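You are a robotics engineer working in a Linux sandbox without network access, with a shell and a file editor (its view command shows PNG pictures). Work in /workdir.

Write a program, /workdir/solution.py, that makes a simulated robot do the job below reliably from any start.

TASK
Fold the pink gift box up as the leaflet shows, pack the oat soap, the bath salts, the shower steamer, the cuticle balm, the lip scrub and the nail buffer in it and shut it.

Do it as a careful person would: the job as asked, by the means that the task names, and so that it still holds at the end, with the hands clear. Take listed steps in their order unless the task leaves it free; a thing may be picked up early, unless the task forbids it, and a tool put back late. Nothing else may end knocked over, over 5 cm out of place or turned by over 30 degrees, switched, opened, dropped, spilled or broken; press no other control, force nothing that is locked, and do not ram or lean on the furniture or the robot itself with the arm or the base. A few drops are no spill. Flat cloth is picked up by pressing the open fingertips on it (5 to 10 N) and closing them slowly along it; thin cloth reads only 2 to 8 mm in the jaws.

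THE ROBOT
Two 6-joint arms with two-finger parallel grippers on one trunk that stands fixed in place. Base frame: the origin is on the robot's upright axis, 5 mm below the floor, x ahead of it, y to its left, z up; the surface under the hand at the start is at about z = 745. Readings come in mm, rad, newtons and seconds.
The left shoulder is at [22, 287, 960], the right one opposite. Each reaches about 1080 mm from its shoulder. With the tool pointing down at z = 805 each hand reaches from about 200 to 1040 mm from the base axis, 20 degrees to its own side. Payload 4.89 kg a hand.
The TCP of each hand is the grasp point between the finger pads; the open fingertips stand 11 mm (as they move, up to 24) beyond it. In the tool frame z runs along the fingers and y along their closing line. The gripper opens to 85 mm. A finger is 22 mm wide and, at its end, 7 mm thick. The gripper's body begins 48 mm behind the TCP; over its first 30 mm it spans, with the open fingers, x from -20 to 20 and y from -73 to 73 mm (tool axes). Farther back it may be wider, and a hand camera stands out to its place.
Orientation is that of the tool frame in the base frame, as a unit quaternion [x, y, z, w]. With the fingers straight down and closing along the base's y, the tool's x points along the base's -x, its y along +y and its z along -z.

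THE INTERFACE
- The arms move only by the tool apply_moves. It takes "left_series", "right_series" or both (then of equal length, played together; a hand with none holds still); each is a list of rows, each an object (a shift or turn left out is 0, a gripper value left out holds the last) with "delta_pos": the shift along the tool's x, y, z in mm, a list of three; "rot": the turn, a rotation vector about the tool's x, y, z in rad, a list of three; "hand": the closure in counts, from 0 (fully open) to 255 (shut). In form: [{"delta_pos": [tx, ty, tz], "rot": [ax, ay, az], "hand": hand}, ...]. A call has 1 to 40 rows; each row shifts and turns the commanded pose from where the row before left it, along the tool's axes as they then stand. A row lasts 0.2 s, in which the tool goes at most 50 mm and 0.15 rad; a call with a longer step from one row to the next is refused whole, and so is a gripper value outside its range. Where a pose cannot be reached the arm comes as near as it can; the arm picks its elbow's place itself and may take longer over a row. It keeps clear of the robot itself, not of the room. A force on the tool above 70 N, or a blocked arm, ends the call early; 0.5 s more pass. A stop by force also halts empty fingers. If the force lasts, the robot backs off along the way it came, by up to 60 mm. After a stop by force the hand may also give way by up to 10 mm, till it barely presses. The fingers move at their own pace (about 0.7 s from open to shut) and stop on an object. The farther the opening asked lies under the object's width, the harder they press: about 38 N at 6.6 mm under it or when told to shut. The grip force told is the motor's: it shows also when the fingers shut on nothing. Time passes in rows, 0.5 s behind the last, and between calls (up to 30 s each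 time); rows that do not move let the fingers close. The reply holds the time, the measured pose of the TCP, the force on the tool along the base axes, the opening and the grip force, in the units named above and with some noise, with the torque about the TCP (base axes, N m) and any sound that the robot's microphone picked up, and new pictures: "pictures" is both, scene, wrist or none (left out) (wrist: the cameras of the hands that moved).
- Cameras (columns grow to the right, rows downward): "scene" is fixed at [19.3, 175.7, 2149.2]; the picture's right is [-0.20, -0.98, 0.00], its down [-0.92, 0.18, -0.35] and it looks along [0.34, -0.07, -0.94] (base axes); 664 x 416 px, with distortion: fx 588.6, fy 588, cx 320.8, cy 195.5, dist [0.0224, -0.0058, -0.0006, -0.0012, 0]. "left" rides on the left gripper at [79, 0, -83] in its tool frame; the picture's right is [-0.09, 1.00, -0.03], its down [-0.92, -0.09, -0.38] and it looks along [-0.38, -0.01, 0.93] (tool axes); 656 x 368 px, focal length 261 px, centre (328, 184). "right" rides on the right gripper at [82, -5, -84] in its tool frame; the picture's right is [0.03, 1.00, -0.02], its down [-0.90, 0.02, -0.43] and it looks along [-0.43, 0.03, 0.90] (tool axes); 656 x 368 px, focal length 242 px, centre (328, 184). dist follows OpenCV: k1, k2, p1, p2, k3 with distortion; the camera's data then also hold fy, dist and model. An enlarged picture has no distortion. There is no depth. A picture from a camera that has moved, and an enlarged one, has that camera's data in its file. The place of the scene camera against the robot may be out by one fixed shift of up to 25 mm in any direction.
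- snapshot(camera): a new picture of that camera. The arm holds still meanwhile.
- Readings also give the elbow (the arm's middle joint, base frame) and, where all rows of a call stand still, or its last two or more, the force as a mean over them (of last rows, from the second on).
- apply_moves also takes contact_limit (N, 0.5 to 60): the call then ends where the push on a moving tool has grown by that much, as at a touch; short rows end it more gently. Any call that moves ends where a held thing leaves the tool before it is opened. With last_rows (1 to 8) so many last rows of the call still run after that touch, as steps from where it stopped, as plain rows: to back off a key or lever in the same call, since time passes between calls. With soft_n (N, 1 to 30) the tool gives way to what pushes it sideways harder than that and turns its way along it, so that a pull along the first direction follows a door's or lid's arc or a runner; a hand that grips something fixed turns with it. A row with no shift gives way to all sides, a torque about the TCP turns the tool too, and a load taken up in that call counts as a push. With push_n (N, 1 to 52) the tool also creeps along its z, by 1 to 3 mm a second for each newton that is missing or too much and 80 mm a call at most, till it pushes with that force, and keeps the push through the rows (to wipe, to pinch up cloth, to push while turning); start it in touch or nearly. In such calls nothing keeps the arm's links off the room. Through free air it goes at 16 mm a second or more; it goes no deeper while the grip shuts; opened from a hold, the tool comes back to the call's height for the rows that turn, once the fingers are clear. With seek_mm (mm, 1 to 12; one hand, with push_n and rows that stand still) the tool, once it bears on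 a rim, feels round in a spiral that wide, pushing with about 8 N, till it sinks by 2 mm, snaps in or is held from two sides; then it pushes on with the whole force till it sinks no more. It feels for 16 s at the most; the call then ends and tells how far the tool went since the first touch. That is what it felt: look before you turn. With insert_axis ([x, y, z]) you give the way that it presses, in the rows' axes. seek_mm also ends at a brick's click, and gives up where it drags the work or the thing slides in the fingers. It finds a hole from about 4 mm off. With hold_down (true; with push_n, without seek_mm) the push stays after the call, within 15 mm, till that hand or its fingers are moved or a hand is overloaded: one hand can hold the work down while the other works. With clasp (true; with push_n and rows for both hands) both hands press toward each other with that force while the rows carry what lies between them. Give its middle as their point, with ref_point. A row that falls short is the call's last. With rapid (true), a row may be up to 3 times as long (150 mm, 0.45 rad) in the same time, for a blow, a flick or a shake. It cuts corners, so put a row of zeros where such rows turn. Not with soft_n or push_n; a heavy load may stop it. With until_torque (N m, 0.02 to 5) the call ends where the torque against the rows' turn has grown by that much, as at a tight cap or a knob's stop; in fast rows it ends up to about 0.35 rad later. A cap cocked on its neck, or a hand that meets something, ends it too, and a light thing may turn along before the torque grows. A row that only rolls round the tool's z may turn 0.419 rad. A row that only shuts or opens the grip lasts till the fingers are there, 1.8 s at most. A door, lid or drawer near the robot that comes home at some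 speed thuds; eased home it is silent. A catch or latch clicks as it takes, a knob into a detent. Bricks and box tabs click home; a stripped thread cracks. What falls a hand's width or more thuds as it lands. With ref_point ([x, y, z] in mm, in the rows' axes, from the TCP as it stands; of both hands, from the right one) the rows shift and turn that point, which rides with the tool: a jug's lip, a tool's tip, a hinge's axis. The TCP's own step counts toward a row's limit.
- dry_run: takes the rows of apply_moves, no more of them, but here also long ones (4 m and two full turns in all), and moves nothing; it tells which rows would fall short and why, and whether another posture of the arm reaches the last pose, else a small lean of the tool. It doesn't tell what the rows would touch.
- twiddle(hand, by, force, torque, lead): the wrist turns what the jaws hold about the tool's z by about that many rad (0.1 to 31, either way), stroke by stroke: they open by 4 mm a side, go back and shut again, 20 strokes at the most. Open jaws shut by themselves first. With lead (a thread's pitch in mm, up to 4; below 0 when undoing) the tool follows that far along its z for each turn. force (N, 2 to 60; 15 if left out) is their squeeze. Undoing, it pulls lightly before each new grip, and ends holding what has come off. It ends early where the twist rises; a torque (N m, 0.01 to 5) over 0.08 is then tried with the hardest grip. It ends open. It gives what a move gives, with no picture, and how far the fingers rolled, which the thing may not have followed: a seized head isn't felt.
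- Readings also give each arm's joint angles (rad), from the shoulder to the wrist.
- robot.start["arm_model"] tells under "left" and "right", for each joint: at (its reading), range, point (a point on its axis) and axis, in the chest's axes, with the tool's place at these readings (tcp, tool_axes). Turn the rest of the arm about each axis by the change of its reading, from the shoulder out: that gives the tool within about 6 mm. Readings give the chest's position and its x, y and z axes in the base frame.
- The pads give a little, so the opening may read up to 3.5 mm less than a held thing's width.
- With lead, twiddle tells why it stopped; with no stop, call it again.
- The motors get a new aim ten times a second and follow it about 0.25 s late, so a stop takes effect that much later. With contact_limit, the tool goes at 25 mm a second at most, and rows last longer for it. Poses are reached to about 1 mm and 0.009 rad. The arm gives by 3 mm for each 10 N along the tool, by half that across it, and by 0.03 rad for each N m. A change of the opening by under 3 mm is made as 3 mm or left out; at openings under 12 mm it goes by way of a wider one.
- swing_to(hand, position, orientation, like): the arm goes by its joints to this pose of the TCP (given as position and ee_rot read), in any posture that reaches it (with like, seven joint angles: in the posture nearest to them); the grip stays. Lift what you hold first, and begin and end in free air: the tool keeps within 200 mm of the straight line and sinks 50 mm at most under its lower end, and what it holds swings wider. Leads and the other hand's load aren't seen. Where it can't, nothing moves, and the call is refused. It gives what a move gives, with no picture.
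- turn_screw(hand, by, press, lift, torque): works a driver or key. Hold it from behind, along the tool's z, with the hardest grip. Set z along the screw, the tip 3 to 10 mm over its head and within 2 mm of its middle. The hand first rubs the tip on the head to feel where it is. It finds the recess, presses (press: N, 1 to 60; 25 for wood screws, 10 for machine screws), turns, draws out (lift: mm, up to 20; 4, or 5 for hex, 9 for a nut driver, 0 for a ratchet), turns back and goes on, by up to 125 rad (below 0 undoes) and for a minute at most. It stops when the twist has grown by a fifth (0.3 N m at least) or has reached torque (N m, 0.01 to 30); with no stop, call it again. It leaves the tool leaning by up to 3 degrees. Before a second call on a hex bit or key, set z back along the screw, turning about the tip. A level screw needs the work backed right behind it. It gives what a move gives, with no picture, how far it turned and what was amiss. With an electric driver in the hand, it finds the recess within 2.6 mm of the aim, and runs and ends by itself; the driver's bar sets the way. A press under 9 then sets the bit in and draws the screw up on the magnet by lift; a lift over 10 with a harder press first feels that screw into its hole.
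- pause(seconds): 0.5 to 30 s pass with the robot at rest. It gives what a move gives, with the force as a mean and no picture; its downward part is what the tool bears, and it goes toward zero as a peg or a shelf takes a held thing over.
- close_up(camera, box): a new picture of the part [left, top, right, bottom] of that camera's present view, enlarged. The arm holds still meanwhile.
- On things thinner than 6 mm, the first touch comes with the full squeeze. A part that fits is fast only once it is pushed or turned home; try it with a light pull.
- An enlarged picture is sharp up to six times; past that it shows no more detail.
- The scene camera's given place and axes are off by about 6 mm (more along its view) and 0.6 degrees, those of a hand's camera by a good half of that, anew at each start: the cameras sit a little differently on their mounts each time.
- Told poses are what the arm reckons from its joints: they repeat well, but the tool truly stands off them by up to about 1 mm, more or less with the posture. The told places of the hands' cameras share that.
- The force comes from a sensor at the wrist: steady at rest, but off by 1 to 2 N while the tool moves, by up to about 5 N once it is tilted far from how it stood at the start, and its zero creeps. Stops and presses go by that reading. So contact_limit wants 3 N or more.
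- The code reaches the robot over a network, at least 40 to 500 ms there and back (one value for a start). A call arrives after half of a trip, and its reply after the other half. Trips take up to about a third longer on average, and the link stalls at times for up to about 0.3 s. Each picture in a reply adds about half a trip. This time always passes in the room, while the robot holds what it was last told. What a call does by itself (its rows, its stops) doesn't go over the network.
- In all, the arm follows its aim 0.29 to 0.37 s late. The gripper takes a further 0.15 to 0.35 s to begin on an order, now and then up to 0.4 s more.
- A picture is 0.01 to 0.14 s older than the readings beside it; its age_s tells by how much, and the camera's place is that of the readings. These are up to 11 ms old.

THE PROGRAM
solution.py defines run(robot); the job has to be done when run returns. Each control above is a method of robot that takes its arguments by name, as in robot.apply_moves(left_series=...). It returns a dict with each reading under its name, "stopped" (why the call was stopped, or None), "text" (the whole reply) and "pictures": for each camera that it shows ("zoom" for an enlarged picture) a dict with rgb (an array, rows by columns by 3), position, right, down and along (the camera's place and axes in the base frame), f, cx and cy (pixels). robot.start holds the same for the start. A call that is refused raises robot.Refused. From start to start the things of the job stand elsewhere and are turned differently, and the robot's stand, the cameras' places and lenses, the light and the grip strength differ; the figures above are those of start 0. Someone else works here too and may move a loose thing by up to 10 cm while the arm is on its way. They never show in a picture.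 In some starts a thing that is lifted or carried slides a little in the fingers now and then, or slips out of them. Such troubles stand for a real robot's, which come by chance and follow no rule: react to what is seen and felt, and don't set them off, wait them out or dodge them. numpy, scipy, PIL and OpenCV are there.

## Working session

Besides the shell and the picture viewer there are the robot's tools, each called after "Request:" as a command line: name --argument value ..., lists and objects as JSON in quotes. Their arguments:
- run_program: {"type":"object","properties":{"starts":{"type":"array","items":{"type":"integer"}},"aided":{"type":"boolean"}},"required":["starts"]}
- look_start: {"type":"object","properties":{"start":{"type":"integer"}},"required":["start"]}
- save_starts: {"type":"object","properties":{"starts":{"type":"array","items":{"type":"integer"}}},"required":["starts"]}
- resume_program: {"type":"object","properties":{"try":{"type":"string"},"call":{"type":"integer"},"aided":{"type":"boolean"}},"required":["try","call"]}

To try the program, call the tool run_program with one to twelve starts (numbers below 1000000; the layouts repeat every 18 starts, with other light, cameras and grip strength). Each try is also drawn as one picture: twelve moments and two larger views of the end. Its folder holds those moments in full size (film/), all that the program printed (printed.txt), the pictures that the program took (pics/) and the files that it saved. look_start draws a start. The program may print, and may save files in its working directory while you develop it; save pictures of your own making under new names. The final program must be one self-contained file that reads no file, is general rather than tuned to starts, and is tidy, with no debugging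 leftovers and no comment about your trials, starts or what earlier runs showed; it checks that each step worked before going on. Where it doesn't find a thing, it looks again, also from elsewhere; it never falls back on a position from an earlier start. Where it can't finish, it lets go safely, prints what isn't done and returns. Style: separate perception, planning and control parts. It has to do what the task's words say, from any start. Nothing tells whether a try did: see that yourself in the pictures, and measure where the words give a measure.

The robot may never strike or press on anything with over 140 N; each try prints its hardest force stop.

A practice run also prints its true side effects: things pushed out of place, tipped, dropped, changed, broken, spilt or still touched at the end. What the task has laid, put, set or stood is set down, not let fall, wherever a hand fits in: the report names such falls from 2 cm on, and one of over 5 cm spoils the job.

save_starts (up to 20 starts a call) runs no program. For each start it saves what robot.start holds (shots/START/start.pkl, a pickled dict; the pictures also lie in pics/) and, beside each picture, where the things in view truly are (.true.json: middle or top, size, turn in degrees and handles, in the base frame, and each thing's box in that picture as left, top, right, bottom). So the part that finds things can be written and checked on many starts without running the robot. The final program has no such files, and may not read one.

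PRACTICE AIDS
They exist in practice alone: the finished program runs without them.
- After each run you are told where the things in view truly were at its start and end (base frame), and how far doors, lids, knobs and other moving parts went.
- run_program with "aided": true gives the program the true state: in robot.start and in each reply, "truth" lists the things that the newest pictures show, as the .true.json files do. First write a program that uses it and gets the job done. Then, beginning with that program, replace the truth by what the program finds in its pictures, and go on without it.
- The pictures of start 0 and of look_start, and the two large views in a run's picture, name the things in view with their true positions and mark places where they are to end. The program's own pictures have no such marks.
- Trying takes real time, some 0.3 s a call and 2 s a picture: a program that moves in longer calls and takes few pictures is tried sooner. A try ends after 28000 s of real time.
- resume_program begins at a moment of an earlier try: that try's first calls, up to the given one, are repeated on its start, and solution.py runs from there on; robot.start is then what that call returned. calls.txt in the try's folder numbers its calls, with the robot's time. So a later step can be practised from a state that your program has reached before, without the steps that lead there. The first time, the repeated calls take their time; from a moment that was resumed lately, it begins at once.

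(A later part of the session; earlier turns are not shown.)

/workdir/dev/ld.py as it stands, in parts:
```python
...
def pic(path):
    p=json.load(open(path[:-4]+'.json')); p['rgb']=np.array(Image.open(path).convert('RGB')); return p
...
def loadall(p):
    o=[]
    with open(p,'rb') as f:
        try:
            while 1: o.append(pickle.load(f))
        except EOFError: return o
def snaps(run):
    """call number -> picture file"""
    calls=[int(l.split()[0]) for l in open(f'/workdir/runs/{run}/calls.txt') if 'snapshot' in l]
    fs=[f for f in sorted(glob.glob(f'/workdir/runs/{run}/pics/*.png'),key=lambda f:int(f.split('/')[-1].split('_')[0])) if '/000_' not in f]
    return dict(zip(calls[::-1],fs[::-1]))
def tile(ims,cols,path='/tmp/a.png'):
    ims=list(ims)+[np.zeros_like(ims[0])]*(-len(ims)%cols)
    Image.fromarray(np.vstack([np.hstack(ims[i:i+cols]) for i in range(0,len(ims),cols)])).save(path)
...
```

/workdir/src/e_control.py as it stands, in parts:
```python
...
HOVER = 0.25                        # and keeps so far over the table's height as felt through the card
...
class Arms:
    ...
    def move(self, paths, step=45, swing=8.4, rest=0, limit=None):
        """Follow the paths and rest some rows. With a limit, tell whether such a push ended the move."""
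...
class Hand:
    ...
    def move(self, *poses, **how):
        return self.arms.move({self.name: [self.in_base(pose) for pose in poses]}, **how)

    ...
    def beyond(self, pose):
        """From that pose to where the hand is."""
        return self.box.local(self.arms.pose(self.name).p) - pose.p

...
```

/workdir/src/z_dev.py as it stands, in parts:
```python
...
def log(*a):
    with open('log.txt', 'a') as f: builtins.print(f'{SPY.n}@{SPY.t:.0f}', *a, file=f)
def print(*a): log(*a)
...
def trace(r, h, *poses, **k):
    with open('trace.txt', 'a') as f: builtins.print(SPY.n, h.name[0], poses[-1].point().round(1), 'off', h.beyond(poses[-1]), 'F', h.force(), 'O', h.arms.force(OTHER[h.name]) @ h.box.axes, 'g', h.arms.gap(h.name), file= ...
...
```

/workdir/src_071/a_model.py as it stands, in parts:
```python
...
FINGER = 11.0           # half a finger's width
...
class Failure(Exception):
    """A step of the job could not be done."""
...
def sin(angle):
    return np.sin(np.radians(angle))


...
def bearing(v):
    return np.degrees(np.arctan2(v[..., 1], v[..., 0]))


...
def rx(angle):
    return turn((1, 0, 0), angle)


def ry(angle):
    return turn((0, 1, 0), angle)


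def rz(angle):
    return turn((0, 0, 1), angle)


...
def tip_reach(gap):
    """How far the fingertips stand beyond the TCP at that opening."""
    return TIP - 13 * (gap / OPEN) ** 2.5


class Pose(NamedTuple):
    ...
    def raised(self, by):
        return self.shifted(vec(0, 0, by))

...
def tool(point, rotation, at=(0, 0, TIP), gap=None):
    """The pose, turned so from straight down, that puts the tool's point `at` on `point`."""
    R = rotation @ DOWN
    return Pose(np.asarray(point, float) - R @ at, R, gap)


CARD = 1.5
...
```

```bash
cd /workdir && grep -v TXT runs/076_start2010/log.txt | cut -c1-170 | grep -A7 FrontLift | head -20; awk '($1>=180&&$1<=215)' runs/076_start2010/trace.txt | cut -c1-100; grep -v TXT runs/076_start2011/log.txt | cut -c1-170 | grep -A16 FrontLift | head -20
```

```text
180@453 FrontLift right m20 hold[-10.   0.] to-0/20 cam180
183@462   touch left 0.3
185@466   press [-2.  4. 32.]
187@470   confirm 84 0.88 ['err[-1.3,-0.8,0.6]']
297@620 setback: the card's edge kept slipping off the finger
300@626 look 276 0.96 at[753,186,23] err[0.3,-1.0,0.4] nw=87/86 nfe=103/90 nbe=-20 fw=87/87 ffe=107/90 fbe=-22/-22
300@626 FrontLift right m20 hold[ 0. -7.] to90/20 cam180
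303@635   touch left -1.0
306@640   press [-2.  4. 30.]
308@644   confirm 73 0.91 ['err[-2.1,1.8,0.8]']
415@790 setback: the card's edge kept slipping off the finger
418@796 look 284 0.97 at[753,186,23] err[-0.0,-0.2,0.4] nw=86/86 nfe=100/90 nbe=-21 fw=87/87 ffe=103/90 fbe=-22/-22
418@796 FrontLift right m20 hold[ 0. -6.] to90/35 cam180
422@806   touch left -1.2
425@811   press [-1.  1. 29.]
427@816   confirm 87 0.95 ['err[-1.9,1.3,0.8]']
534@964 setback: the card's edge kept slipping off the finger
537@971 look 275 0.97 at[754,186,23] err[0.0,-0.1,0.2] nw=86/86 nfe=100/90 nbe=-21 fw=87/87 ffe=106/90 fbe=-22/-22
537@971 FrontLift right m20 hold[-7. -7.] to45/20 cam-135
541@981   touch left 0.3
182 l [-10.3   0.    8.3] off [-0.  -0.9  0.2] F [-0.2 -0.1 -0.3] O [ 0.2 -0.1  0.4] g 0.0
183 l [-10.3   0.   -1.7] off [ 0.  -0.8  7.3] F [-0.2  0.1  0.3] O [0.  0.1 0.4] g 0.0
184 l [-11.9   0.   -3.4] off [ 1.5 -0.8  8.5] F [-1.4  2.  16.6] O [0.  0.3 0.2] g 0.0
185 l [-13.4   0.5 -10. ] off [ 3.  -1.4 14.9] F [-2.1  3.8 32. ] O [ 0.1 -0.6  0.4] g 0.0
188 r [-111.6 -185.4   14.1] off [-0.3 -0.4  1.1] F [-0.5  0.4 -1.1] O [-1.8  2.9 32.9] g 0.0
189 r [ -66.6 -185.4    4.6] off [-0.3 -0.5  3.4] F [-2.3 -0.6  4.8] O [-1.7  2.5 32.4] g 0.0
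190 r [ -66.6 -185.4    0.6] off [-0.3 -0.4  7.3] F [-5.4 -1.2 13.4] O [-1.   2.6 32. ] g 0.0
191 r [ -66.6 -185.4   13.6] off [ 0.2 -0.5  0.9] F [ 1.1  0.1 -0.9] O [-1.6  2.7 32.4] g 0.0
192 r [-113.6 -185.4    9.7] off [-0.3 -0.2  0.8] F [ 0.6 -0.1  0.3] O [-1.5  2.8 32.9] g 0.0
193 r [-109.6 -185.4    8.1] off [-0.2 -0.7  0.9] F [0.2 0.2 0.3] O [-1.9  2.6 32.8] g 0.0
194 r [-107.6 -185.4    6.5] off [-0.4 -0.3  1.5] F [-0.6 -0.9  2.2] O [-1.7  2.8 32.6] g 0.0
195 r [-105.6 -185.4    7.1] off [-0.4 -0.3  1.1] F [-0.9  0.4  2.2] O [-1.7  2.6 32.7] g 0.0
196 r [-103.6 -185.4    7.7] off [ 0.1 -0.7  0.8] F [0.7 0.  0.6] O [-1.8  2.6 32.8] g 0.0
197 r [-101.6 -185.4    6.4] off [-0.5 -0.2  1.7] F [-1.3 -0.4  2.7] O [-1.5  2.3 32.7] g 0.0
198 r [ -99.6 -185.4    7.1] off [ 0.1 -0.6  1. ] F [-1.2 -0.   1.5] O [-1.9  2.7 32.8] g 0.0
199 r [ -97.6 -185.4    6.1] off [-0.4 -0.2  2.1] F [-2.7 -0.9  3.5] O [-1.8  2.4 32.2] g 0.0
200 r [ -95.6 -185.4    7.2] off [-0.2 -0.4  0.9] F [-0.7 -0.4  1.4] O [-2.   2.5 32.7] g 0.0
201 r [ -93.6 -185.4    6.2] off [-0.2  0.2  1.9] F [-2.8  0.   3.8] O [-1.7  2.4 32.4] g 0.0
202 r [-117.6 -185.4    9.5] off [-0.7 -0.5  0.9] F [ 1.1 -0.2  0.5] O [-1.5  2.5 32.7] g 0.0
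203 r [-113.6 -185.4    7.9] off [-0.2 -0.4  0.8] F [0.4 0.2 0.3] O [-1.5  2.5 32.5] g 0.0
204 r [-111.6 -185.4    6.4] off [-0.3  0.2  0.8] F [0.6 0.2 0.7] O [-1.7  2.5 32.6] g 0.0
205 r [-109.6 -185.4    5.9] off [-0.2 -0.3  1. ] F [ 0.7 -0.1  0.7] O [-1.5  2.3 32.5] g 0.0
206 r [-107.6 -185.4    5.6] off [-0.6  0.   2.1] F [-2.9  0.7  3.1] O [-1.4  2.2 32.4] g 0.0
207 r [-105.7 -185.4    6.5] off [-0.7  0.1  1.4] F [-2.2  1.3  1.3] O [-1.4  2.3 32.3] g 0.0
208 r [-103.7 -185.4    5.5] off [-1.4 -0.   2.1] F [-4.3  1.2  4.2] O [-1.4  2.  32.3] g 0.0
209 r [-102.3 -185.4    6.8] off [-1.5  0.1  1.2] F [-3.   0.9  3.6] O [-1.4  2.2 32.3] g 0.0
210 r [-100.4 -185.4    7.9] off [-0.2 -0.1  0.4] F [ 1.3  0.8 -0.1] O [-1.8  2.3 32.7] g 0.0
211 r [ -98.4 -185.4    6.6] off [-0.9 -0.2  1.7] F [-0.9 -0.7  1.8] O [-1.3  2.3 32.3] g 0.0
212 r [ -96.4 -185.4    7.1] off [-0.4 -0.1  0.9] F [-0.9  0.6  1.4] O [-1.6  2.1 32.5] g 0.0
213 r [ -94.4 -185.4    6. ] off [-0.3 -0.3  2.2] F [-2.3 -0.8  3.6] O [-1.6  2.1 32.1] g 0.0
214 r [-120.6 -185.4    9.4] off [-0.4 -0.2  0.9] F [1.5 0.1 0.3] O [-1.6  2.4 32.8] g 0.0
215 r [-116.6 -185.4    7.8] off [-0.5  0.4  0.4] F [0.1 0.1 0.3] O [-1.6  2.3 32.6] g 0.0
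257@524 FrontLift right m20 hold[ 0. -7.] to90/20 cam180
260@532   touch left -1.3
262@536   press [-4.  1. 30.]
264@539   confirm 69 0.97 ['err[-1.9,2.0,1.0]']
280@562   lift False push3.6 z-0.1
294@587   lift False push4.4 z0.6
302@600   lift False push2.7 z0.5
312@614   lift False push3.1 z0.8
321@626   lift False push3.5 z1.0
331@641   lift False push4.4 z1.6
341@656   lift False push4.6 z1.4
350@668   lift False push5.0 z1.8
353@674 setback: the card's edge kept slipping off the finger
356@680 look 270 0.98 at[760,222,-7] err[-0.7,0.6,0.5] fw=32/32 nw=86/86 nfe=102/90 nbe=-25/-26 fw=87/86 ffe=106/91 fbe=-21/-21
356@680 Pinch left m20
358@684   confirm 67 0.79 ['err[0.4,-0.0,0.4]']
365@699 look 265 0.97 at[760,223,-7] err[-0.3,0.3,0.4] fw=32/32 nfe=104/90 nbe=-25/-26 fw=87/86 ffe=106/91 fbe=-21/-21
```

```bash
cd /workdir && cat > /tmp/s.py <<'E'
import re,glob,collections
C=collections.Counter()
for r in sorted(glob.glob('runs/07[126]_*')):
    tr={int(l.split()[0]):l for l in open(r+'/trace.txt')}
    kind=None
    for l in open(r+'/log.txt'):
        w=l.split()
        if len(w)<2: continue
        if w[1] in('Flap','FrontLift'): kind=w[1]; k=0
        if w[1]=='lift':
            n=int(w[0].split('@')[0]); 
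            if w[2]=='True': C[kind,min(k,2),'ok']+=1
            else:
                z=float(re.search(r'\[(.*?)\]',tr[n-1])[1].split()[2]); 
                C[kind,min(k,2),str(0 if z<8.5 else 1 if z<(17 if kind=='Flap' else 25) else 2 if z<40 else 3)]+=1
            k+=1
for k in sorted(C): print(k,C[k])
E
python3 /tmp/s.py; cat dev/mk.py
```

```text
('Flap', 0, '0') 13
('Flap', 0, '1') 61
('Flap', 0, '2') 30
('Flap', 0, 'ok') 29
('Flap', 1, '0') 1
('Flap', 1, '1') 28
('Flap', 1, '2') 29
('Flap', 1, 'ok') 46
('Flap', 2, '0') 5
('Flap', 2, '1') 49
('Flap', 2, '2') 30
('Flap', 2, 'ok') 53
('FrontLift', 0, '0') 1
('FrontLift', 0, '1') 3
('FrontLift', 0, '2') 3
('FrontLift', 0, '3') 14
('FrontLift', 0, 'ok') 4
('FrontLift', 1, '2') 1
('FrontLift', 1, '3') 3
('FrontLift', 1, 'ok') 17
('FrontLift', 2, '0') 1
('FrontLift', 2, '1') 8
('FrontLift', 2, '2') 3
('FrontLift', 2, 'ok') 2
"""mk.py [final] | [until=N] [from=RUN:STEP[:CALL]]"""
import sys,glob,pickle,base64
A=dict((a.split('=')+[1])[:2] for a in sys.argv[1:])
s='\n'.join(open(f).read().rstrip('\n')+'\n\n' for f in sorted(glob.glob('/workdir/src/[a-y]_*.py'))).rstrip('\n')+'\n'
def loadall(p):
    o=[]
    with open(p,'rb') as f:
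        try:
            while 1: o.append(pickle.load(f))
        except EOFError: return o
if 'final' not in A:
    z=open('/workdir/src/z_dev.py').read(); st=None
    if 'from' in A:
        r,k,*c=A['from'].split(':'); S=loadall(f'/workdir/runs/{r}/states.pkl')
        S=[x for x in S if (x['n']==int(c[0]) if c else x['step']==int(k))][0]; S['step']=int(k); print('call',S['n'])
        st=base64.b64encode(pickle.dumps(S)).decode()
    s+=z.replace('STATE = None; UNTIL = 99',f"STATE = {st!r}; UNTIL = {A.get('until',99)}")
    if 'only' in A: s=s.replace('ONLY = None',f"ONLY = [{A['only']}]")
    if 'extra' in A: s+=open(A['extra']).read()
open('/workdir/solution.py','w').write(s); compile(s,'s','exec')
```

```bash
cd /workdir && grep -v TXT runs/076_start2010/log.txt | cut -c1-170 | sed -n 4,30p; cat > /tmp/g.py <<'E'
exec(open('dev/ld.py').read())
run='076_start2010'
S=snaps(run); L=loadall(f'runs/{run}/looks.pkl')
tile([pic(S[l['n']])['rgb'] for l in (L[0],L[1],L[2],L[5])],2)
E
python3 /tmp/g.py; grep -v TXT runs/072_start48/log.txt | grep look | head -3 | cut -c1-100
```

```text
25@58   things soap:0.73[1,0] salts:0.67[0,1] buffer:0.62[-1,1] balm:0.61[-1,-1] scrub:0.55[0,1] steamer:0.36[-1,2]
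25@58 survey at[803,130,25] err[1.1,-0.0,-0.3] z742.3 [802.0, 130.0, 744.0] {'left': array([-0.1, -0.4, -0.2,  4.6, -1.7, -8.5]), 'right': array([ 0.2, -0.3, -0.4,  2.6, 
25@58 done: find the blank and the things
25@58 STEP 1
25@58 Flap left flip m20 hold[  4. -31.] to-135/35 cam135
28@70   touch right -0.9
31@75   press [-4. -1. 26.]
33@81   confirm 79 0.92 ['err[0.8,-0.3,0.2]']
50@108   lift True push3.0 z0.3
58@144 look 256 0.87 at[802,130,26] err[0.3,-0.4,0.3] fw=92/92 ffe=-23/-22 fbe=-22/-22
58@144 Pinch left m20 hold[  -1. -305.] to135/20 cam-135
61@156   touch right -2.5
63@158   press [-0. -0.  5.]
65@162   confirm 96 0.83 ['err[2.3,3.4,-0.1]']
75@187 look 251 0.95 at[750,186,24] err[-0.0,-0.3,0.4] ffe=-23/-22 fbe=-22/-22
80@200   things soap:0.77[0,1] salts:0.67[1,1] balm:0.65[-1,0] buffer:0.63[0,2] steamer:0.59[0,1] scrub:0.52[1,1]
80@200 Flap left m20 hold[  0. -29.] to-90/35 cam180
83@212   touch right -0.8
86@217   press [-6. -3. 29.]
88@222   confirm 127 0.94 ['err[0.2,0.3,0.5]']
104@246   lift False push3.8 z0.4
114@261   lift False push4.3 z0.2
125@278   lift False push5.5 z0.5
136@295   lift True push5.3 z0.5
144@331 look 309 0.97 at[752,187,23] err[0.4,-0.6,0.4] nw=92/92 nfe=-23 nbe=-20/-22 ffe=-24/-22 fbe=-22/-22
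144@331 done: fold the side walls up
144@331 STEP 2
89@160 look 227 0.85 at[803,129,26] err[0.8,-2.1,-0.0] fw=92/92 ffe=-24/-23 fbe=-21/-23
106@197 look 292 0.98 at[743,208,10] err[0.2,-2.0,0.0] ffe=-24/-23 fbe=-21/-23
154@293 look 308 0.99 at[743,209,9] err[0.2,-2.5,-0.0] nw=94/94 nfe=-32/-31 nbe=-28 ffe=-24/-23 fbe=
```

View /tmp/a.png

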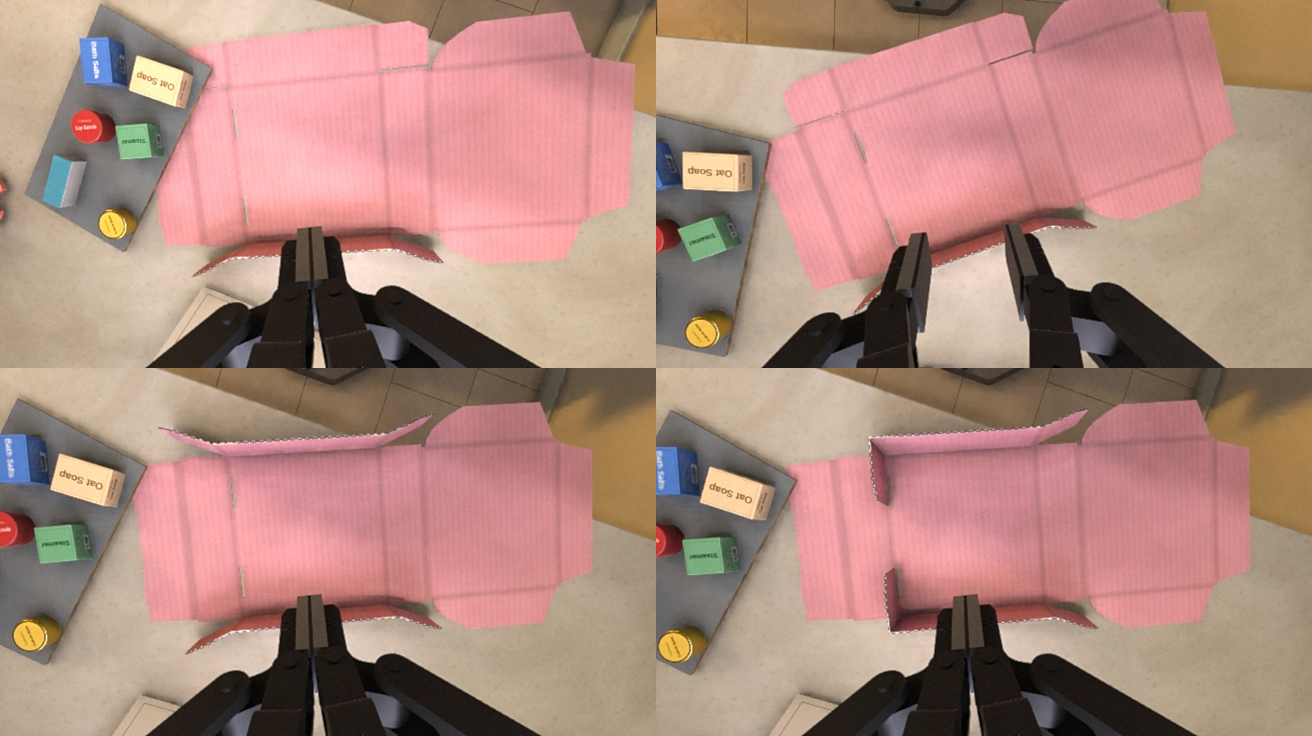

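```bash
cd /workdir
cat > dev/x_walk.py <<'E'

def ang(flap):
    SPY.snapshot(camera='scene'); k = 'right side' if flap.outward[0] > 0 else 'left side'
    if SPY.N.get(k) != SPY.n: SPY.snapshot(camera='left')
    return SPY.T[k]['now'] if SPY.N.get(k) == SPY.n else -99
def fold_flap(hand, flap, start, dwell):
    F0 = rz(bearing(-flap.outward))
    def P(push, z, yaw, roll, side, gap):
        w = side * (7 + gap / 2)
        return tool(flap.hinge + F0 @ (push - flap.depth, w, z), F0 @ rz(yaw) @ rx(roll) @ ry(0.5), (-FINGER, w, tip_reach(gap)), gap)
    f = lambda: hand.force() @ flap.outward
    V = dict(closed=(0, 0, 0, 7, 7, 12, 0.7), g20flat=(20, 0, 0, 7, 4, 6, 0.7), g20A=(20, 4, 1, 5, 4, 6, 0), g20A3=(20, 3, 1, 3.6, 3, 6, 0), g40A=(40, 2.5, 1, 5, 2.5, 3.7, 0))
    hov = {}
    for rep in range(2):
      for name, (gap, y0, r0, force, yaw, roll, ease) in V.items():
        hand.move(P(-9, 14, y0, r0, -1, gap), rest=3); hand.zero = hand.arms.force(hand.name)
        if name not in hov:
            flat = P(36, CARD, y0, r0, -1, gap)
            hand.move(flat.raised(12), flat.raised(3), step=25)
            for depth in range(1, 5):
                hand.move(flat.raised(-depth), step=1)
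                if hand.force()[2] > 3.5: break
            hov[name] = hand.beyond(flat)[2] + HOVER; hand.move(flat.raised(12), P(-9, 12, y0, r0, -1, gap))
        hover = hov[name]; push = -4.0; z = hover + 1.4; down = 0
        hand.move(P(-9, hover + 3, y0, r0, -1, gap)); hand.move(P(-9, z, y0, r0, -1, gap), P(-6, z, y0, r0, -1, gap), step=2)
        while push < 8:
            z += 0.35 * (down - 0.5) if down > 1.5 else -0.7 * hand.beyond(P(push, hover, y0, r0, -1, gap))[2]
            hand.move(P(push, z, y0, r0, -1, gap), step=2.4); down = hand.force()[2]
            if f() > force - 0.8: break
            push += np.clip((force - f()) / 3, 0.5, 1.6)
        else:
            log(name, 'no edge'); hand.move(P(push, 12, y0, r0, -1, gap)); continue
        o = [f()]
        hand.move(P(push + 0.2, z + 5, y0, r0, -1, gap), step=2.6); o.append(f())
        p = push + 0.2 - ease; drop = (14 + gap) * sin(roll)
        hand.move(P(p, z + 5, yaw, r0, -1, gap), P(p, z + 5, yaw, -roll, -1, gap), swing=4); o.append(f())
        hand.move(P(p, z + 5, 0, -roll, -1, gap), P(p + 0.5, z + 5 - drop, -yaw, -roll, 1, gap), swing=4); o.append(f())
        hand.move(P(p + 1.6, z + 11 - drop, -yaw, -roll, 1, gap), step=2.6); o.append(f())
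        a = ang(flap); zb = hand.beyond(P(p, hover - HOVER, -yaw, -roll, 1, gap))[2]
        log('X', name, f'hover {hover:.1f} push {push:.1f}', np.round(o, 1), f'angle {a} overlap {flap.depth * sin(a) - zb:.1f}')
        hand.move(P(p, z + 5 - drop, -yaw, -roll, 1, gap), P(p - 8, z + 6, -yaw, -roll, 1, gap), step=4)
    raise Failure('end')
E
python3 dev/mk.py until=2 extra=dev/x_walk.py
```

```text
(no output)
```

Request:
run_program --starts '[2011,21,1998]' --aided true

```text
start 2011: the program ran to its end; ended at 359 s after 232 calls; force stops 0; side effects: none; picture: runs/077_start2011/film.png
truly, at the start (base frame, mm): pink gift box middle [840.0, 261.0, 736.0], turned -8.0 degrees; oat soap middle [685.0, -210.0, 753.0], turned -6.0 degrees; pink gift box inside top [840.0, 262.0, 737.0], turned -8.0 degrees; bath salts middle [753.0, -259.0, 755.0], turned -80.0 degrees; shower steamer middle [689.0, -130.0, 754.0], turned -96.0 degrees; cuticle balm middle [772.0, -166.0, 750.0], turned 171.0 degrees; lip scrub middle [693.0, -55.0, 752.0], turned -108.0 degrees; nail buffer middle [777.0, -89.0, 752.0], turned -129.0 degrees; pink gift box left side middle [719.0, 279.0, 736.0], turned to 0.0 degrees (shut 90.0, open 0.0); pink gift box left front ear middle [702.0, 164.0, 736.0], turned to -0.0 degrees (shut 90.0, open 0.0); pink gift box left back ear middle [736.0, 393.0, 736.0], turned to 0.0 degrees (shut 90.0, open 0.0); gift board middle [731.0, -153.0, 738.0], turned -8.0 degrees; pink gift box front wall middle [823.0, 147.0, 736.0], turned to -0.0 degrees (shut 90.0, open 0.0); pink gift box wall top middle [819.0, 118.0, 736.0], turned to -0.0 degrees (shut 90.0, open 0.0); pink gift box inner wall middle [815.0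, 91.0, 736.0], turned to -0.0 degrees (shut 90.0, open 0.0); pink gift box back wall middle [857.0, 375.0, 736.0], turned to -0.0 degrees (shut 90.0, open 0.0)
truly, at the end (base frame, mm): pink gift box middle [841.0, 262.0, 736.0], turned -9.0 degrees; oat soap middle [685.0, -210.0, 753.0], turned -6.0 degrees; pink gift box inside top [842.0, 263.0, 737.0], turned -9.0 degrees; bath salts middle [753.0, -259.0, 755.0], turned -80.0 degrees; shower steamer middle [689.0, -130.0, 754.0], turned -96.0 degrees; cuticle balm middle [772.0, -166.0, 750.0], turned 171.0 degrees; lip scrub middle [693.0, -55.0, 752.0], turned -108.0 degrees; nail buffer middle [777.0, -89.0, 752.0], turned -129.0 degrees
truly, parts that move: pink gift box left side turns from 90 (shut) to 0 (open) degrees: 0 at the start, 0 to 11 on the way, 0.4 at the end; pink gift box left front ear turns from 90 (shut) to 0 (open) degrees: -0 at the start, -0 to -0 on the way, 0 at the end; pink gift box left back ear turns from 90 (shut) to 0 (open) degrees: 0 at the start, 0 to 0 on the way, 0 at the end; pink gift box front wall turns from 90 (shut) to 0 (open) degrees: -0 at the start, -0 to -0 on the way, 0 at the end; pink gift box wall top turns from 90 (shut) to 0 (open) degrees: -0 at the start, -0 to -0 on the way, -0 at the end; pink gift box inner wall turns from 90 (shut) to 0 (open) degrees: -0 at the start, -0 to -0 on the way, -0 at the end; pink gift box back wall turns from 90 (shut) to 0 (open) degrees: -0 at the start, -0 to -0 on the way, 0 at the end; pink gift box right side turns from 90 (shut) to 0 (open) degrees: 0 at the start, 0 to 0 on the way, 0 at the end
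['230@351 not done, because end: fold the side walls up\n']

start 21: the program ran to its end; ended at 364 s after 239 calls; force stops 0; side effects: none; picture: runs/077_start21/film.png
truly, at the start (base frame, mm): pink gift box middle [603.0, 241.0, 743.0], turned 18.0 degrees; oat soap middle [463.0, -218.0, 759.0], turned 126.0 degrees; pink gift box inside top [602.0, 242.0, 744.0], turned 18.0 degrees; bath salts middle [535.0, -243.0, 761.0], turned 15.0 degrees; shower steamer middle [510.0, -69.0, 759.0], turned -5.0 degrees; cuticle balm middle [500.0, -130.0, 757.0], turned -11.0 degrees; lip scrub middle [578.0, -150.0, 760.0], turned 147.0 degrees; nail buffer middle [575.0, -78.0, 758.0], turned 133.0 degrees; coral towel middle [746.0, -319.0, 764.0], its own corners [[715.0, -203.0, 748.0], [667.0, -307.0, 749.0], [638.0, -424.0, 750.0], [745.0, -224.0, 785.0]], 29% lying open; pink gift box front wall middle [638.0, 130.0, 743.0], turned to -0.0 degrees (shut 90.0, open 0.0); pink gift box wall top middle [647.0, 104.0, 743.0], turned to -0.0 degrees (shut 90.0, open 0.0); pink gift box inner wall middle [656.0, 77.0, 743.0], turned to -0.0 degrees (shut 90.0, open 0.0); pink gift box right front ear middle [755.0, 167.0, 743.0], turned to -0.0 degrees (shut 90.0, open 0.0); pink gift box left front ear middle [523.0, 92.0, 743.0], turned to -0.0 degrees (shut 90.0, open 0.0); pink gift box right side middle [719.0, 278.0, 743.0], turned to 0.0 degrees (shut 90.0, open 0.0); pink gift box left side middle [487.0, 203.0, 743.0], turned to 0.0 degrees (shut 90.0, open 0.0)
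truly, at the end (base frame, mm): pink gift box middle [604.0, 242.0, 743.0], turned 17.0 degrees; oat soap middle [463.0, -218.0, 759.0], turned 126.0 degrees; pink gift box inside top [603.0, 243.0, 744.0], turned 17.0 degrees; bath salts middle [535.0, -243.0, 761.0], turned 15.0 degrees; shower steamer middle [510.0, -69.0, 759.0], turned -5.0 degrees; cuticle balm middle [500.0, -130.0, 757.0], turned -11.0 degrees; lip scrub middle [578.0, -150.0, 760.0], turned 147.0 degrees; nail buffer middle [575.0, -78.0, 758.0], turned 133.0 degrees; gift board middle [520.0, -150.0, 745.0], turned -17.0 degrees; pink gift box lid middle [536.0, 459.0, 743.0], turned to -0.0 degrees (shut 90.0, open 0.0); pink gift box lid flap middle [504.0, 562.0, 743.0], turned to 0.0 degrees (shut 90.0, open 0.0); pink gift box left lid wing middle [427.0, 429.0, 743.0], turned to 0.0 degrees (shut 90.0, open 0.0)
truly, parts that move: pink gift box front wall turns from 90 (shut) to 0 (open) degrees: -0 at the start, -0 to -0 on the way, 0 at the end; pink gift box wall top turns from 90 (shut) to 0 (open) degrees: -0 at the start, -0 to -0 on the way, -0 at the end; pink gift box inner wall turns from 90 (shut) to 0 (open) degrees: -0 at the start, -0 to -0 on the way, -0 at the end; pink gift box right front ear turns from 90 (shut) to 0 (open) degrees: -0 at the start, -0 to -0 on the way, 0 at the end; pink gift box left front ear turns from 90 (shut) to 0 (open) degrees: -0 at the start, -0 to -0 on the way, 0 at the end; pink gift box right side turns from 90 (shut) to 0 (open) degrees: 0 at the start, 0 to 0 on the way, 0 at the end; pink gift box left side turns from 90 (shut) to 0 (open) degrees: 0 at the start, 0 to 12.2 on the way, 0.5 at the end; pink gift box lid turns from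 90 (shut) to 0 (open) degrees: 0 at the start, 0 to 0 on the way, -0 at the end
['237@356 not done, because end: fold the side walls up\n']

start 1998: the program ran to its end; ended at 107 s after 46 calls; force stops 0; side effects: none; picture: runs/077_start1998/film.png
truly, at the start (base frame, mm): pink gift box middle [510.0, 239.0, 746.0], turned -16.0 degrees; pink gift box inside top [511.0, 240.0, 747.0], turned -16.0 degrees; bath salts middle [354.0, -210.0, 763.0], turned 35.0 degrees; shower steamer middle [461.0, -165.0, 763.0], turned 127.0 degrees; cuticle balm middle [434.0, -243.0, 759.0], turned 177.0 degrees; lip scrub middle [558.0, -169.0, 762.0], turned -105.0 degrees; nail buffer middle [518.0, -228.0, 762.0], turned 142.0 degrees; pink gift box right front ear middle [596.0, 93.0, 746.0], turned to -0.0 degrees (shut 90.0, open 0.0); coral towel middle [668.0, -413.0, 766.0], its own corners [[636.0, -298.0, 751.0], [589.0, -402.0, 751.0], [561.0, -520.0, 752.0], [666.0, -319.0, 787.0]], 29% lying open; gift box leaflet middle [853.0, 50.0, 877.0], turned -107.0 degrees; pink gift box right side middle [628.0, 205.0, 746.0], turned to 0.0 degrees (shut 90.0, open 0.0); pink gift box front wall middle [479.0, 127.0, 746.0], turned to -0.0 degrees (shut 90.0, open 0.0); pink gift box wall top middle [471.0, 100.0, 746.0], turned to -0.0 degrees (shut 90.0, open 0.0); pink gift box inner wall middle [463.0, 73.0, 746.0], turned to 0.0 degrees (shut 90.0, open 0.0); pink gift box right back ear middle [659.0, 316.0, 746.0], turned to 0.0 degrees (shut 90.0, open 0.0); pink gift box back wall middle [542.0, 350.0, 746.0], turned to -0.0 degrees (shut 90.0, open 0.0)
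truly, at the end (base frame, mm): pink gift box middle [510.0, 239.0, 746.0], turned -16.0 degrees; oat soap middle [367.0, -134.0, 761.0], turned 87.0 degrees; pink gift box inside top [511.0, 240.0, 747.0], turned -16.0 degrees; bath salts middle [354.0, -210.0, 763.0], turned 35.0 degrees; shower steamer middle [461.0, -165.0, 763.0], turned 127.0 degrees; cuticle balm middle [434.0, -243.0, 759.0], turned 177.0 degrees; lip scrub middle [558.0, -169.0, 762.0], turned -105.0 degrees; nail buffer middle [518.0, -228.0, 762.0], turned 142.0 degrees; gift board middle [451.0, -192.0, 748.0], turned -95.0 degrees; coral towel middle [668.0, -413.0, 766.0], its own corners [[636.0, -298.0, 751.0], [589.0, -402.0, 751.0], [561.0, -520.0, 752.0], [666.0, -319.0, 787.0]], 29% lying open; pink gift box left lid wing middle [464.0, 492.0, 746.0], turned to 0.0 degrees (shut 90.0, open 0.0); pink gift box lid middle [572.0, 458.0, 746.0], turned to -0.0 degrees (shut 90.0, open 0.0); pink gift box left back ear middle [425.0, 382.0, 746.0], turned to 0.0 degrees (shut 90.0, open 0.0); pink gift box lid flap middle [602.0, 562.0, 746.0], turned to 0.0 degrees (shut 90.0, open 0.0)
truly, parts that move: pink gift box right front ear turns from 90 (shut) to 0 (open) degrees: -0 at the start, -0 to -0 on the way, 0 at the end; pink gift box right side turns from 90 (shut) to 0 (open) degrees: 0 at the start, 0 to 0 on the way, 0 at the end; pink gift box front wall turns from 90 (shut) to 0 (open) degrees: -0 at the start, -0 to -0 on the way, 0 at the end; pink gift box wall top turns from 90 (shut) to 0 (open) degrees: -0 at the start, -0 to -0 on the way, -0 at the end; pink gift box inner wall turns from 90 (shut) to 0 (open) degrees: 0 at the start, 0 to 0 on the way, -0 at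 the end; pink gift box right back ear turns from 90 (shut) to 0 (open) degrees: 0 at the start, 0 to 0 on the way, 0 at the end; pink gift box back wall turns from 90 (shut) to 0 (open) degrees: -0 at the start, -0 to -0 on the way, 0 at the end; pink gift box left lid wing turns from 90 (shut) to 0 (open) degrees: 0 at the start, 0 to 0 on the way, 0 at the end
['45@102 not done, because not in sight: oat soap: find the blank and the things; fold the s']
```

```bash
cd /workdir && for r in runs/077_*; do echo $r; grep -E " X |no edge|STOP|Error|setback" $r/log.txt | cut -c1-130 | head -14; done
```

```text
runs/077_start1998
runs/077_start2011
56@116 X closed hover -0.2 push 3.5 [ 7.4  6.4  0.  -0.2  0.1] angle 0.7 overlap -7.7
75@142 X g20flat hover 0.5 push 3.6 [ 7.4  6.4  0.3  0.2 -0. ] angle -0.0 overlap -7.8
96@170 X g20A hover 0.4 push 4.0 [7.4 6.3 5.3 5.5 6.1] angle 11.0 overlap 2.9
119@202 X g20A3 hover 0.4 push 4.1 [5.5 4.6 3.7 6.2 5.8] angle 10.9 overlap 3.3
140@230 X g40A hover 0.3 push 4.7 [6.1 4.4 5.3 5.2 4.9] angle 9.4 overlap 2.6
156@252 X closed hover -0.2 push 5.6 [ 7.   6.3 -0.3 -0.4 -0.3] angle 0.9 overlap -7.5
173@275 X g20flat hover 0.5 push 6.2 [7.7 7.2 3.7 3.7 4.9] angle 10.1 overlap 3.2
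191@298 X g20A hover 0.4 push 6.3 [4.8 6.  4.2 6.2 5.8] angle 10.6 overlap 3.1
210@323 X g20A3 hover 0.4 push 6.2 [3.  2.5 3.4 3.9 2.8] angle 10.9 overlap 3.2
227@345 X g40A hover 0.3 push 6.7 [4.4 4.2 5.5 2.8 3.6] angle 10.8 overlap 3.4
runs/077_start21
55@114 X closed hover 0.3 push 3.7 [ 6.3 -0.4  0.2  0.9  0.4] angle 0.3 overlap -8.6
75@142 X g20flat hover 0.8 push 5.2 [8.3 8.  4.5 5.  7. ] angle 10.5 overlap 3.3
94@168 X g20A hover 0.7 push 4.6 [5.5 4.1 4.7 5.1 6. ] angle 9.8 overlap 2.6
118@199 X g20A3 hover 0.6 push 3.7 [3.2 0.2 1.3 4.8 1. ] angle 0.5 overlap -7.8
140@229 X g40A hover 0.4 push 5.2 [8.1 5.5 4.5 5.4 6.2] angle 10.1 overlap 2.7
158@253 X closed hover 0.3 push 6.6 [ 8.7  9.  -0.2  0.3  1.5] angle 0.9 overlap -7.2
177@277 X g20flat hover 0.8 push 7.2 [8.7 7.8 4.7 5.9 5.5] angle 12.2 overlap 3.7
198@304 X g20A hover 0.7 push 5.8 [5.2 4.7 3.6 2.3 1.2] angle 0.0 overlap -7.7
217@328 X g20A3 hover 0.6 push 6.0 [3.  4.  1.7 3.4 4.4] angle 10.7 overlap 2.4
234@350 X g40A hover 0.4 push 6.5 [4.9 4.4 3.6 4.  4.5] angle 10.9 overlap 3.1
```

```bash
cd /workdir; awk '($1>=272&&$1<=280)||($1>=286&&$1<=294)||($1>=298&&$1<=302)||($1>=307&&$1<=312)||($1>=345&&$1<=350)' runs/076_start2011/trace.txt | cut -c1-80; python3 - <<'E'
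exec(open('dev/ld.py').read())
for run,n in (('076_start2011',356),):
    l=[l for l in loadall(f'runs/{run}/looks.pkl') if l['n']==n][0]; print({k:t.get('now') for k,t in l['T'].items() if 'wall' in k})
E
grep things runs/077_start1998/log.txt | cut -c1-170; grep things runs/076_start1998/log.txt | cut -c1-170 | head -3
```

```text
272 r [-107.6 -185.4    0.4] off [-0.2 -0.3  0.1] F [-0.3 -0.   0. ] O [-2.8  0.
273 r [-105.6 -185.4    0.3] off [-0.3 -0.1  0.4] F [-0.5 -0.3  0.1] O [-2.8  0.
274 r [-103.6 -185.4    0. ] off [-0.1 -0.1 -0.3] F [-0.3 -0.3 -0.1] O [-3.1  1.
275 r [-101.6 -185.4    0.4] off [-0.5 -0.1  0. ] F [-2.9 -0.1  0. ] O [-2.8  1.
276 r [ -99.7 -185.4    0.3] off [-2.1 -0.2  0.3] F [-6.7 -0.5  0. ] O [-2.5  1.
277 r [ -99.  -185.4    0. ] off [-2.5 -0.2  0.2] F [-7.6 -0.7  1.4] O [-2.   1.
278 r [ -99.  -185.1    6.2] off [-2.4 -0.7 -1.2] F [-7.2 -0.1 -0.6] O [-1.9  0.
279 r [ -98.7 -183.4   18.3] off [ 0.3  0.3 -0.1] F [-0.5 -0.4 -0.5] O [-1.7  0.
280 r [-113.7 -183.4   18.3] off [ 0.5 -0.1 -0.1] F [-0.3 -0.1  0.1] O [-1.7  0.
286 r [ -98.2 -185.4    0.7] off [-2.8  0.1 -0.8] F [-7.9 -2.7  0.4] O [-0.9  0.
287 r [ -98.2 -185.1    6.8] off [-2.3  0.3 -1.1] F [-7.9 -1.7 -0.5] O [-0.1  0.
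288 r [ -98.  -183.4   19. ] off [-2.4  0.2 -1.3] F [-5.9 -0.  -1. ] O [ 0.1  0.
289 r [ -97.4 -179.    33.6] off [-2.5  0.2 -1.3] F [-5.9 -0.7 -1.5] O [ 0.   0.
290 r [ -96.7 -168.6   52.4] off [-2.9 -0.7 -1.5] F [-8.2 -3.1  0.5] O [ 0.6  0.
291 r [ -96.6 -146.6   73.6] off [-2.9 -0.5 -0. ] F [-8.2 -2.7  1.1] O [ 1.1  0.
292 r [ -96.6 -118.6   86.1] off [-2.9  0.3  0.9] F [-8.2 -2.8  3.5] O [ 1.2  0.
293 r [-96.5 -88.2  88.2] off [-0.9  0.5 -0.4] F [-0.6 -0.2  0.2] O [ 0.6  0.6 2
294 r [-111.5  -88.2   88.2] off [-0.2  0.2 -0.1] F [0.1 0.  0. ] O [ 0.6  0.7 2
298 r [-101.  -185.4    0.5] off [-2.5  0.4 -0.3] F [-5.1 -1.1  1. ] O [ 1.   1.
299 r [ -99.8 -185.4    0.6] off [-3.5  0.3 -0.3] F [-7.4 -1.1  0.8] O [ 1.   1.
300 r [ -99.8 -185.1    6.7] off [-3.1  1.1 -1.8] F [-5.5  1.4 -1.3] O [ 0.9  0.
301 r [ -99.1 -183.4   18.9] off [-1.1  0.5 -0.6] F [-0.4 -0.3 -0.4] O [ 0.9  0.
302 r [-114.1 -183.4   18.9] off [-1.4  0.1 -0.5] F [0.3 0.  0.1] O [ 1.2  1.1 2
307 r [-101.3 -185.4    0.5] off [-1.8  0.6 -0.8] F [-3.  -0.2  0.5] O [ 1.   0.
308 r [ -99.5 -185.4    0.9] off [-3.5  0.7 -1.2] F [-7.7 -0.8  0.6] O [ 1.6  0.
309 r [ -99.5 -185.1    7. ] off [-3.   1.6 -1.6] F [-6.2  1.5 -1.9] O [ 1.7  0.
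310 r [ -98.9 -183.4   19.2] off [-1.9  0.7 -1.3] F [-4.2  0.7 -1.3] O [ 1.8  0.
311 r [ -97.9 -179.    33.8] off [-1.   0.  -0.9] F [-0.3 -0.  -0.3] O [ 1.2 -0.
312 r [-112.9 -179.    33.8] off [-0.9  0.3 -0.4] F [0.1 0.1 0.1] O [ 0.6  0.9 2
345 r [-101.3 -185.4    1.7] off [-1.6 -0.3 -1.4] F [-0.8 -0.1  0.2] O [ 2.1 -0.
346 r [ -99.3 -185.4    1.7] off [-1.7  0.  -1.8] F [-3.3  0.2 -0.5] O [ 2.4  0.
347 r [ -97.6 -185.4    1.9] off [-3.2  0.2 -1.8] F [-8.1 -0.7  0.3] O [ 2.6 -0.
348 r [ -97.6 -185.1    8.1] off [-2.9  0.3 -2.6] F [-5.   1.4 -1.2] O [ 2.5 -0.
349 r [ -96.7 -183.4   20.2] off [-0.8  0.1 -2. ] F [-0.7  0.2 -0.4] O [ 2.5 -0.
350 r [-111.7 -183.4   20.2] off [-1.  -0.  -1.8] F [-0.1 -0.   0.3] O [ 2.  -0.
{'back wall': 0.0, 'front wall': 31.9}
25@51   things steamer:0.70[1,1] buffer:0.65[1,1] balm:0.55[3,4] salts:0.45[1,1] scrub:0.45[1,1]
29@61   things buffer:0.60[0,1] salts:0.56[1,2] steamer:0.50[1,1] balm:0.40[1,2]
33@71   things 
37@82   things steamer:0.67[0,2] buffer:0.65[2,1] balm:0.47[4,2] scrub:0.45[1,0] salts:0.42[2,2]
41@92   things steamer:0.66[1,1] buffer:0.63[1,2] balm:0.57[2,4] salts:0.52[0,1] scrub:0.49[1,1]
45@102   things steamer:0.59[1,1] salts:0.49[1,1] balm:0.44[3,-3] buffer:0.37[0,0]
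45@102 not done, because not in sight: oat soap: find the blank and the things; fold the side walls up
25@51   things steamer:0.70[1,1] buffer:0.65[1,0] balm:0.54[3,4] salts:0.46[1,1] scrub:0.45[1,1] soap:0.31[2,0]
25@51 done: find the blank and the things
523@1021   things buffer:0.66[0,1] steamer:0.65[1,2] salts:0.57[1,2] balm:0.52[3,2] scrub:0.31[0,0]
```

```bash
cd /workdir && cat > /tmp/s.py <<'E'
import re,glob,collections,sys
for r in sorted(glob.glob(sys.argv[1])):
    tr={int(l.split()[0]):l for l in open(r+'/trace.txt')}
    kind=None; o=''
    for l in open(r+'/log.txt'):
        w=l.split()
        if len(w)<2: continue
        if w[1] in('Flap','FrontLift'): kind=w[1]
        if w[1]=='lift' and kind=='FrontLift':
            n=int(w[0].split('@')[0]); 
            o+=' ok' if w[2]=='True' else ' %.0f'%float(re.search(r'\[(.*?)\]',tr[n-1])[1].split()[2])
        if w[1]=='look' and kind=='FrontLift': o+=' '+w[6]; kind=None
    print(r[5:],o,end=' | ')
E
python3 /tmp/s.py 'runs/07[126]_*'; cat > /tmp/g.py <<'E'
exec(open('dev/ld.py').read())
run='077_start1998'
S=snaps(run)
tile([pic(S[n])['rgb'] for n in (23,25,39,41)],2)
E
python3 /tmp/g.py
```

```text
071_start19  33 ok fw=47/45 | 071_start20  18 ok fw=49/48 | 071_start21  52 86 ok fw=52/50 | 071_start22  86 ok fw=52/50 | 071_start23  85 ok fw=51/50 | 071_start25  ok fw=41/36 | 071_start26  | 071_start28  86 88 8 20 20 20 21 21 fw=46/44 | 071_start29  ok fw=45/43 | 071_start30  | 071_start31  86 ok fw=51/50 | 071_start33  86 ok fw=53/50 | 072_start38  33 34 ok fw=51/50 | 072_start44  18 ok fw=45/43 | 072_start47  | 072_start48  7 ok fw=50/48 | 072_start50  ok fw=44/39 | 072_start52  86 ok fw=52/50 | 072_start53  33 ok fw=52/49 | 072_start67  86 ok fw=50/50 | 076_start1998  ok fw=40/42 | 076_start2001  86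 ok fw=52/50 | 076_start2004  86 ok fw=52/50 | 076_start2005  | 076_start2006  85 ok fw=50/50 | 076_start2007  86 ok fw=51/50 | 076_start2009  | 076_start2010  nw=87/86 nw=86/86 nw=86/86 nw=86/86 | 076_start2011  18 88 19 34 19 35 34 20 fw=32/32 | 076_start2012  86 ok fw=50/50 | 076_start2015  85 ok fw=52/50 | 076_start2027  | 
```

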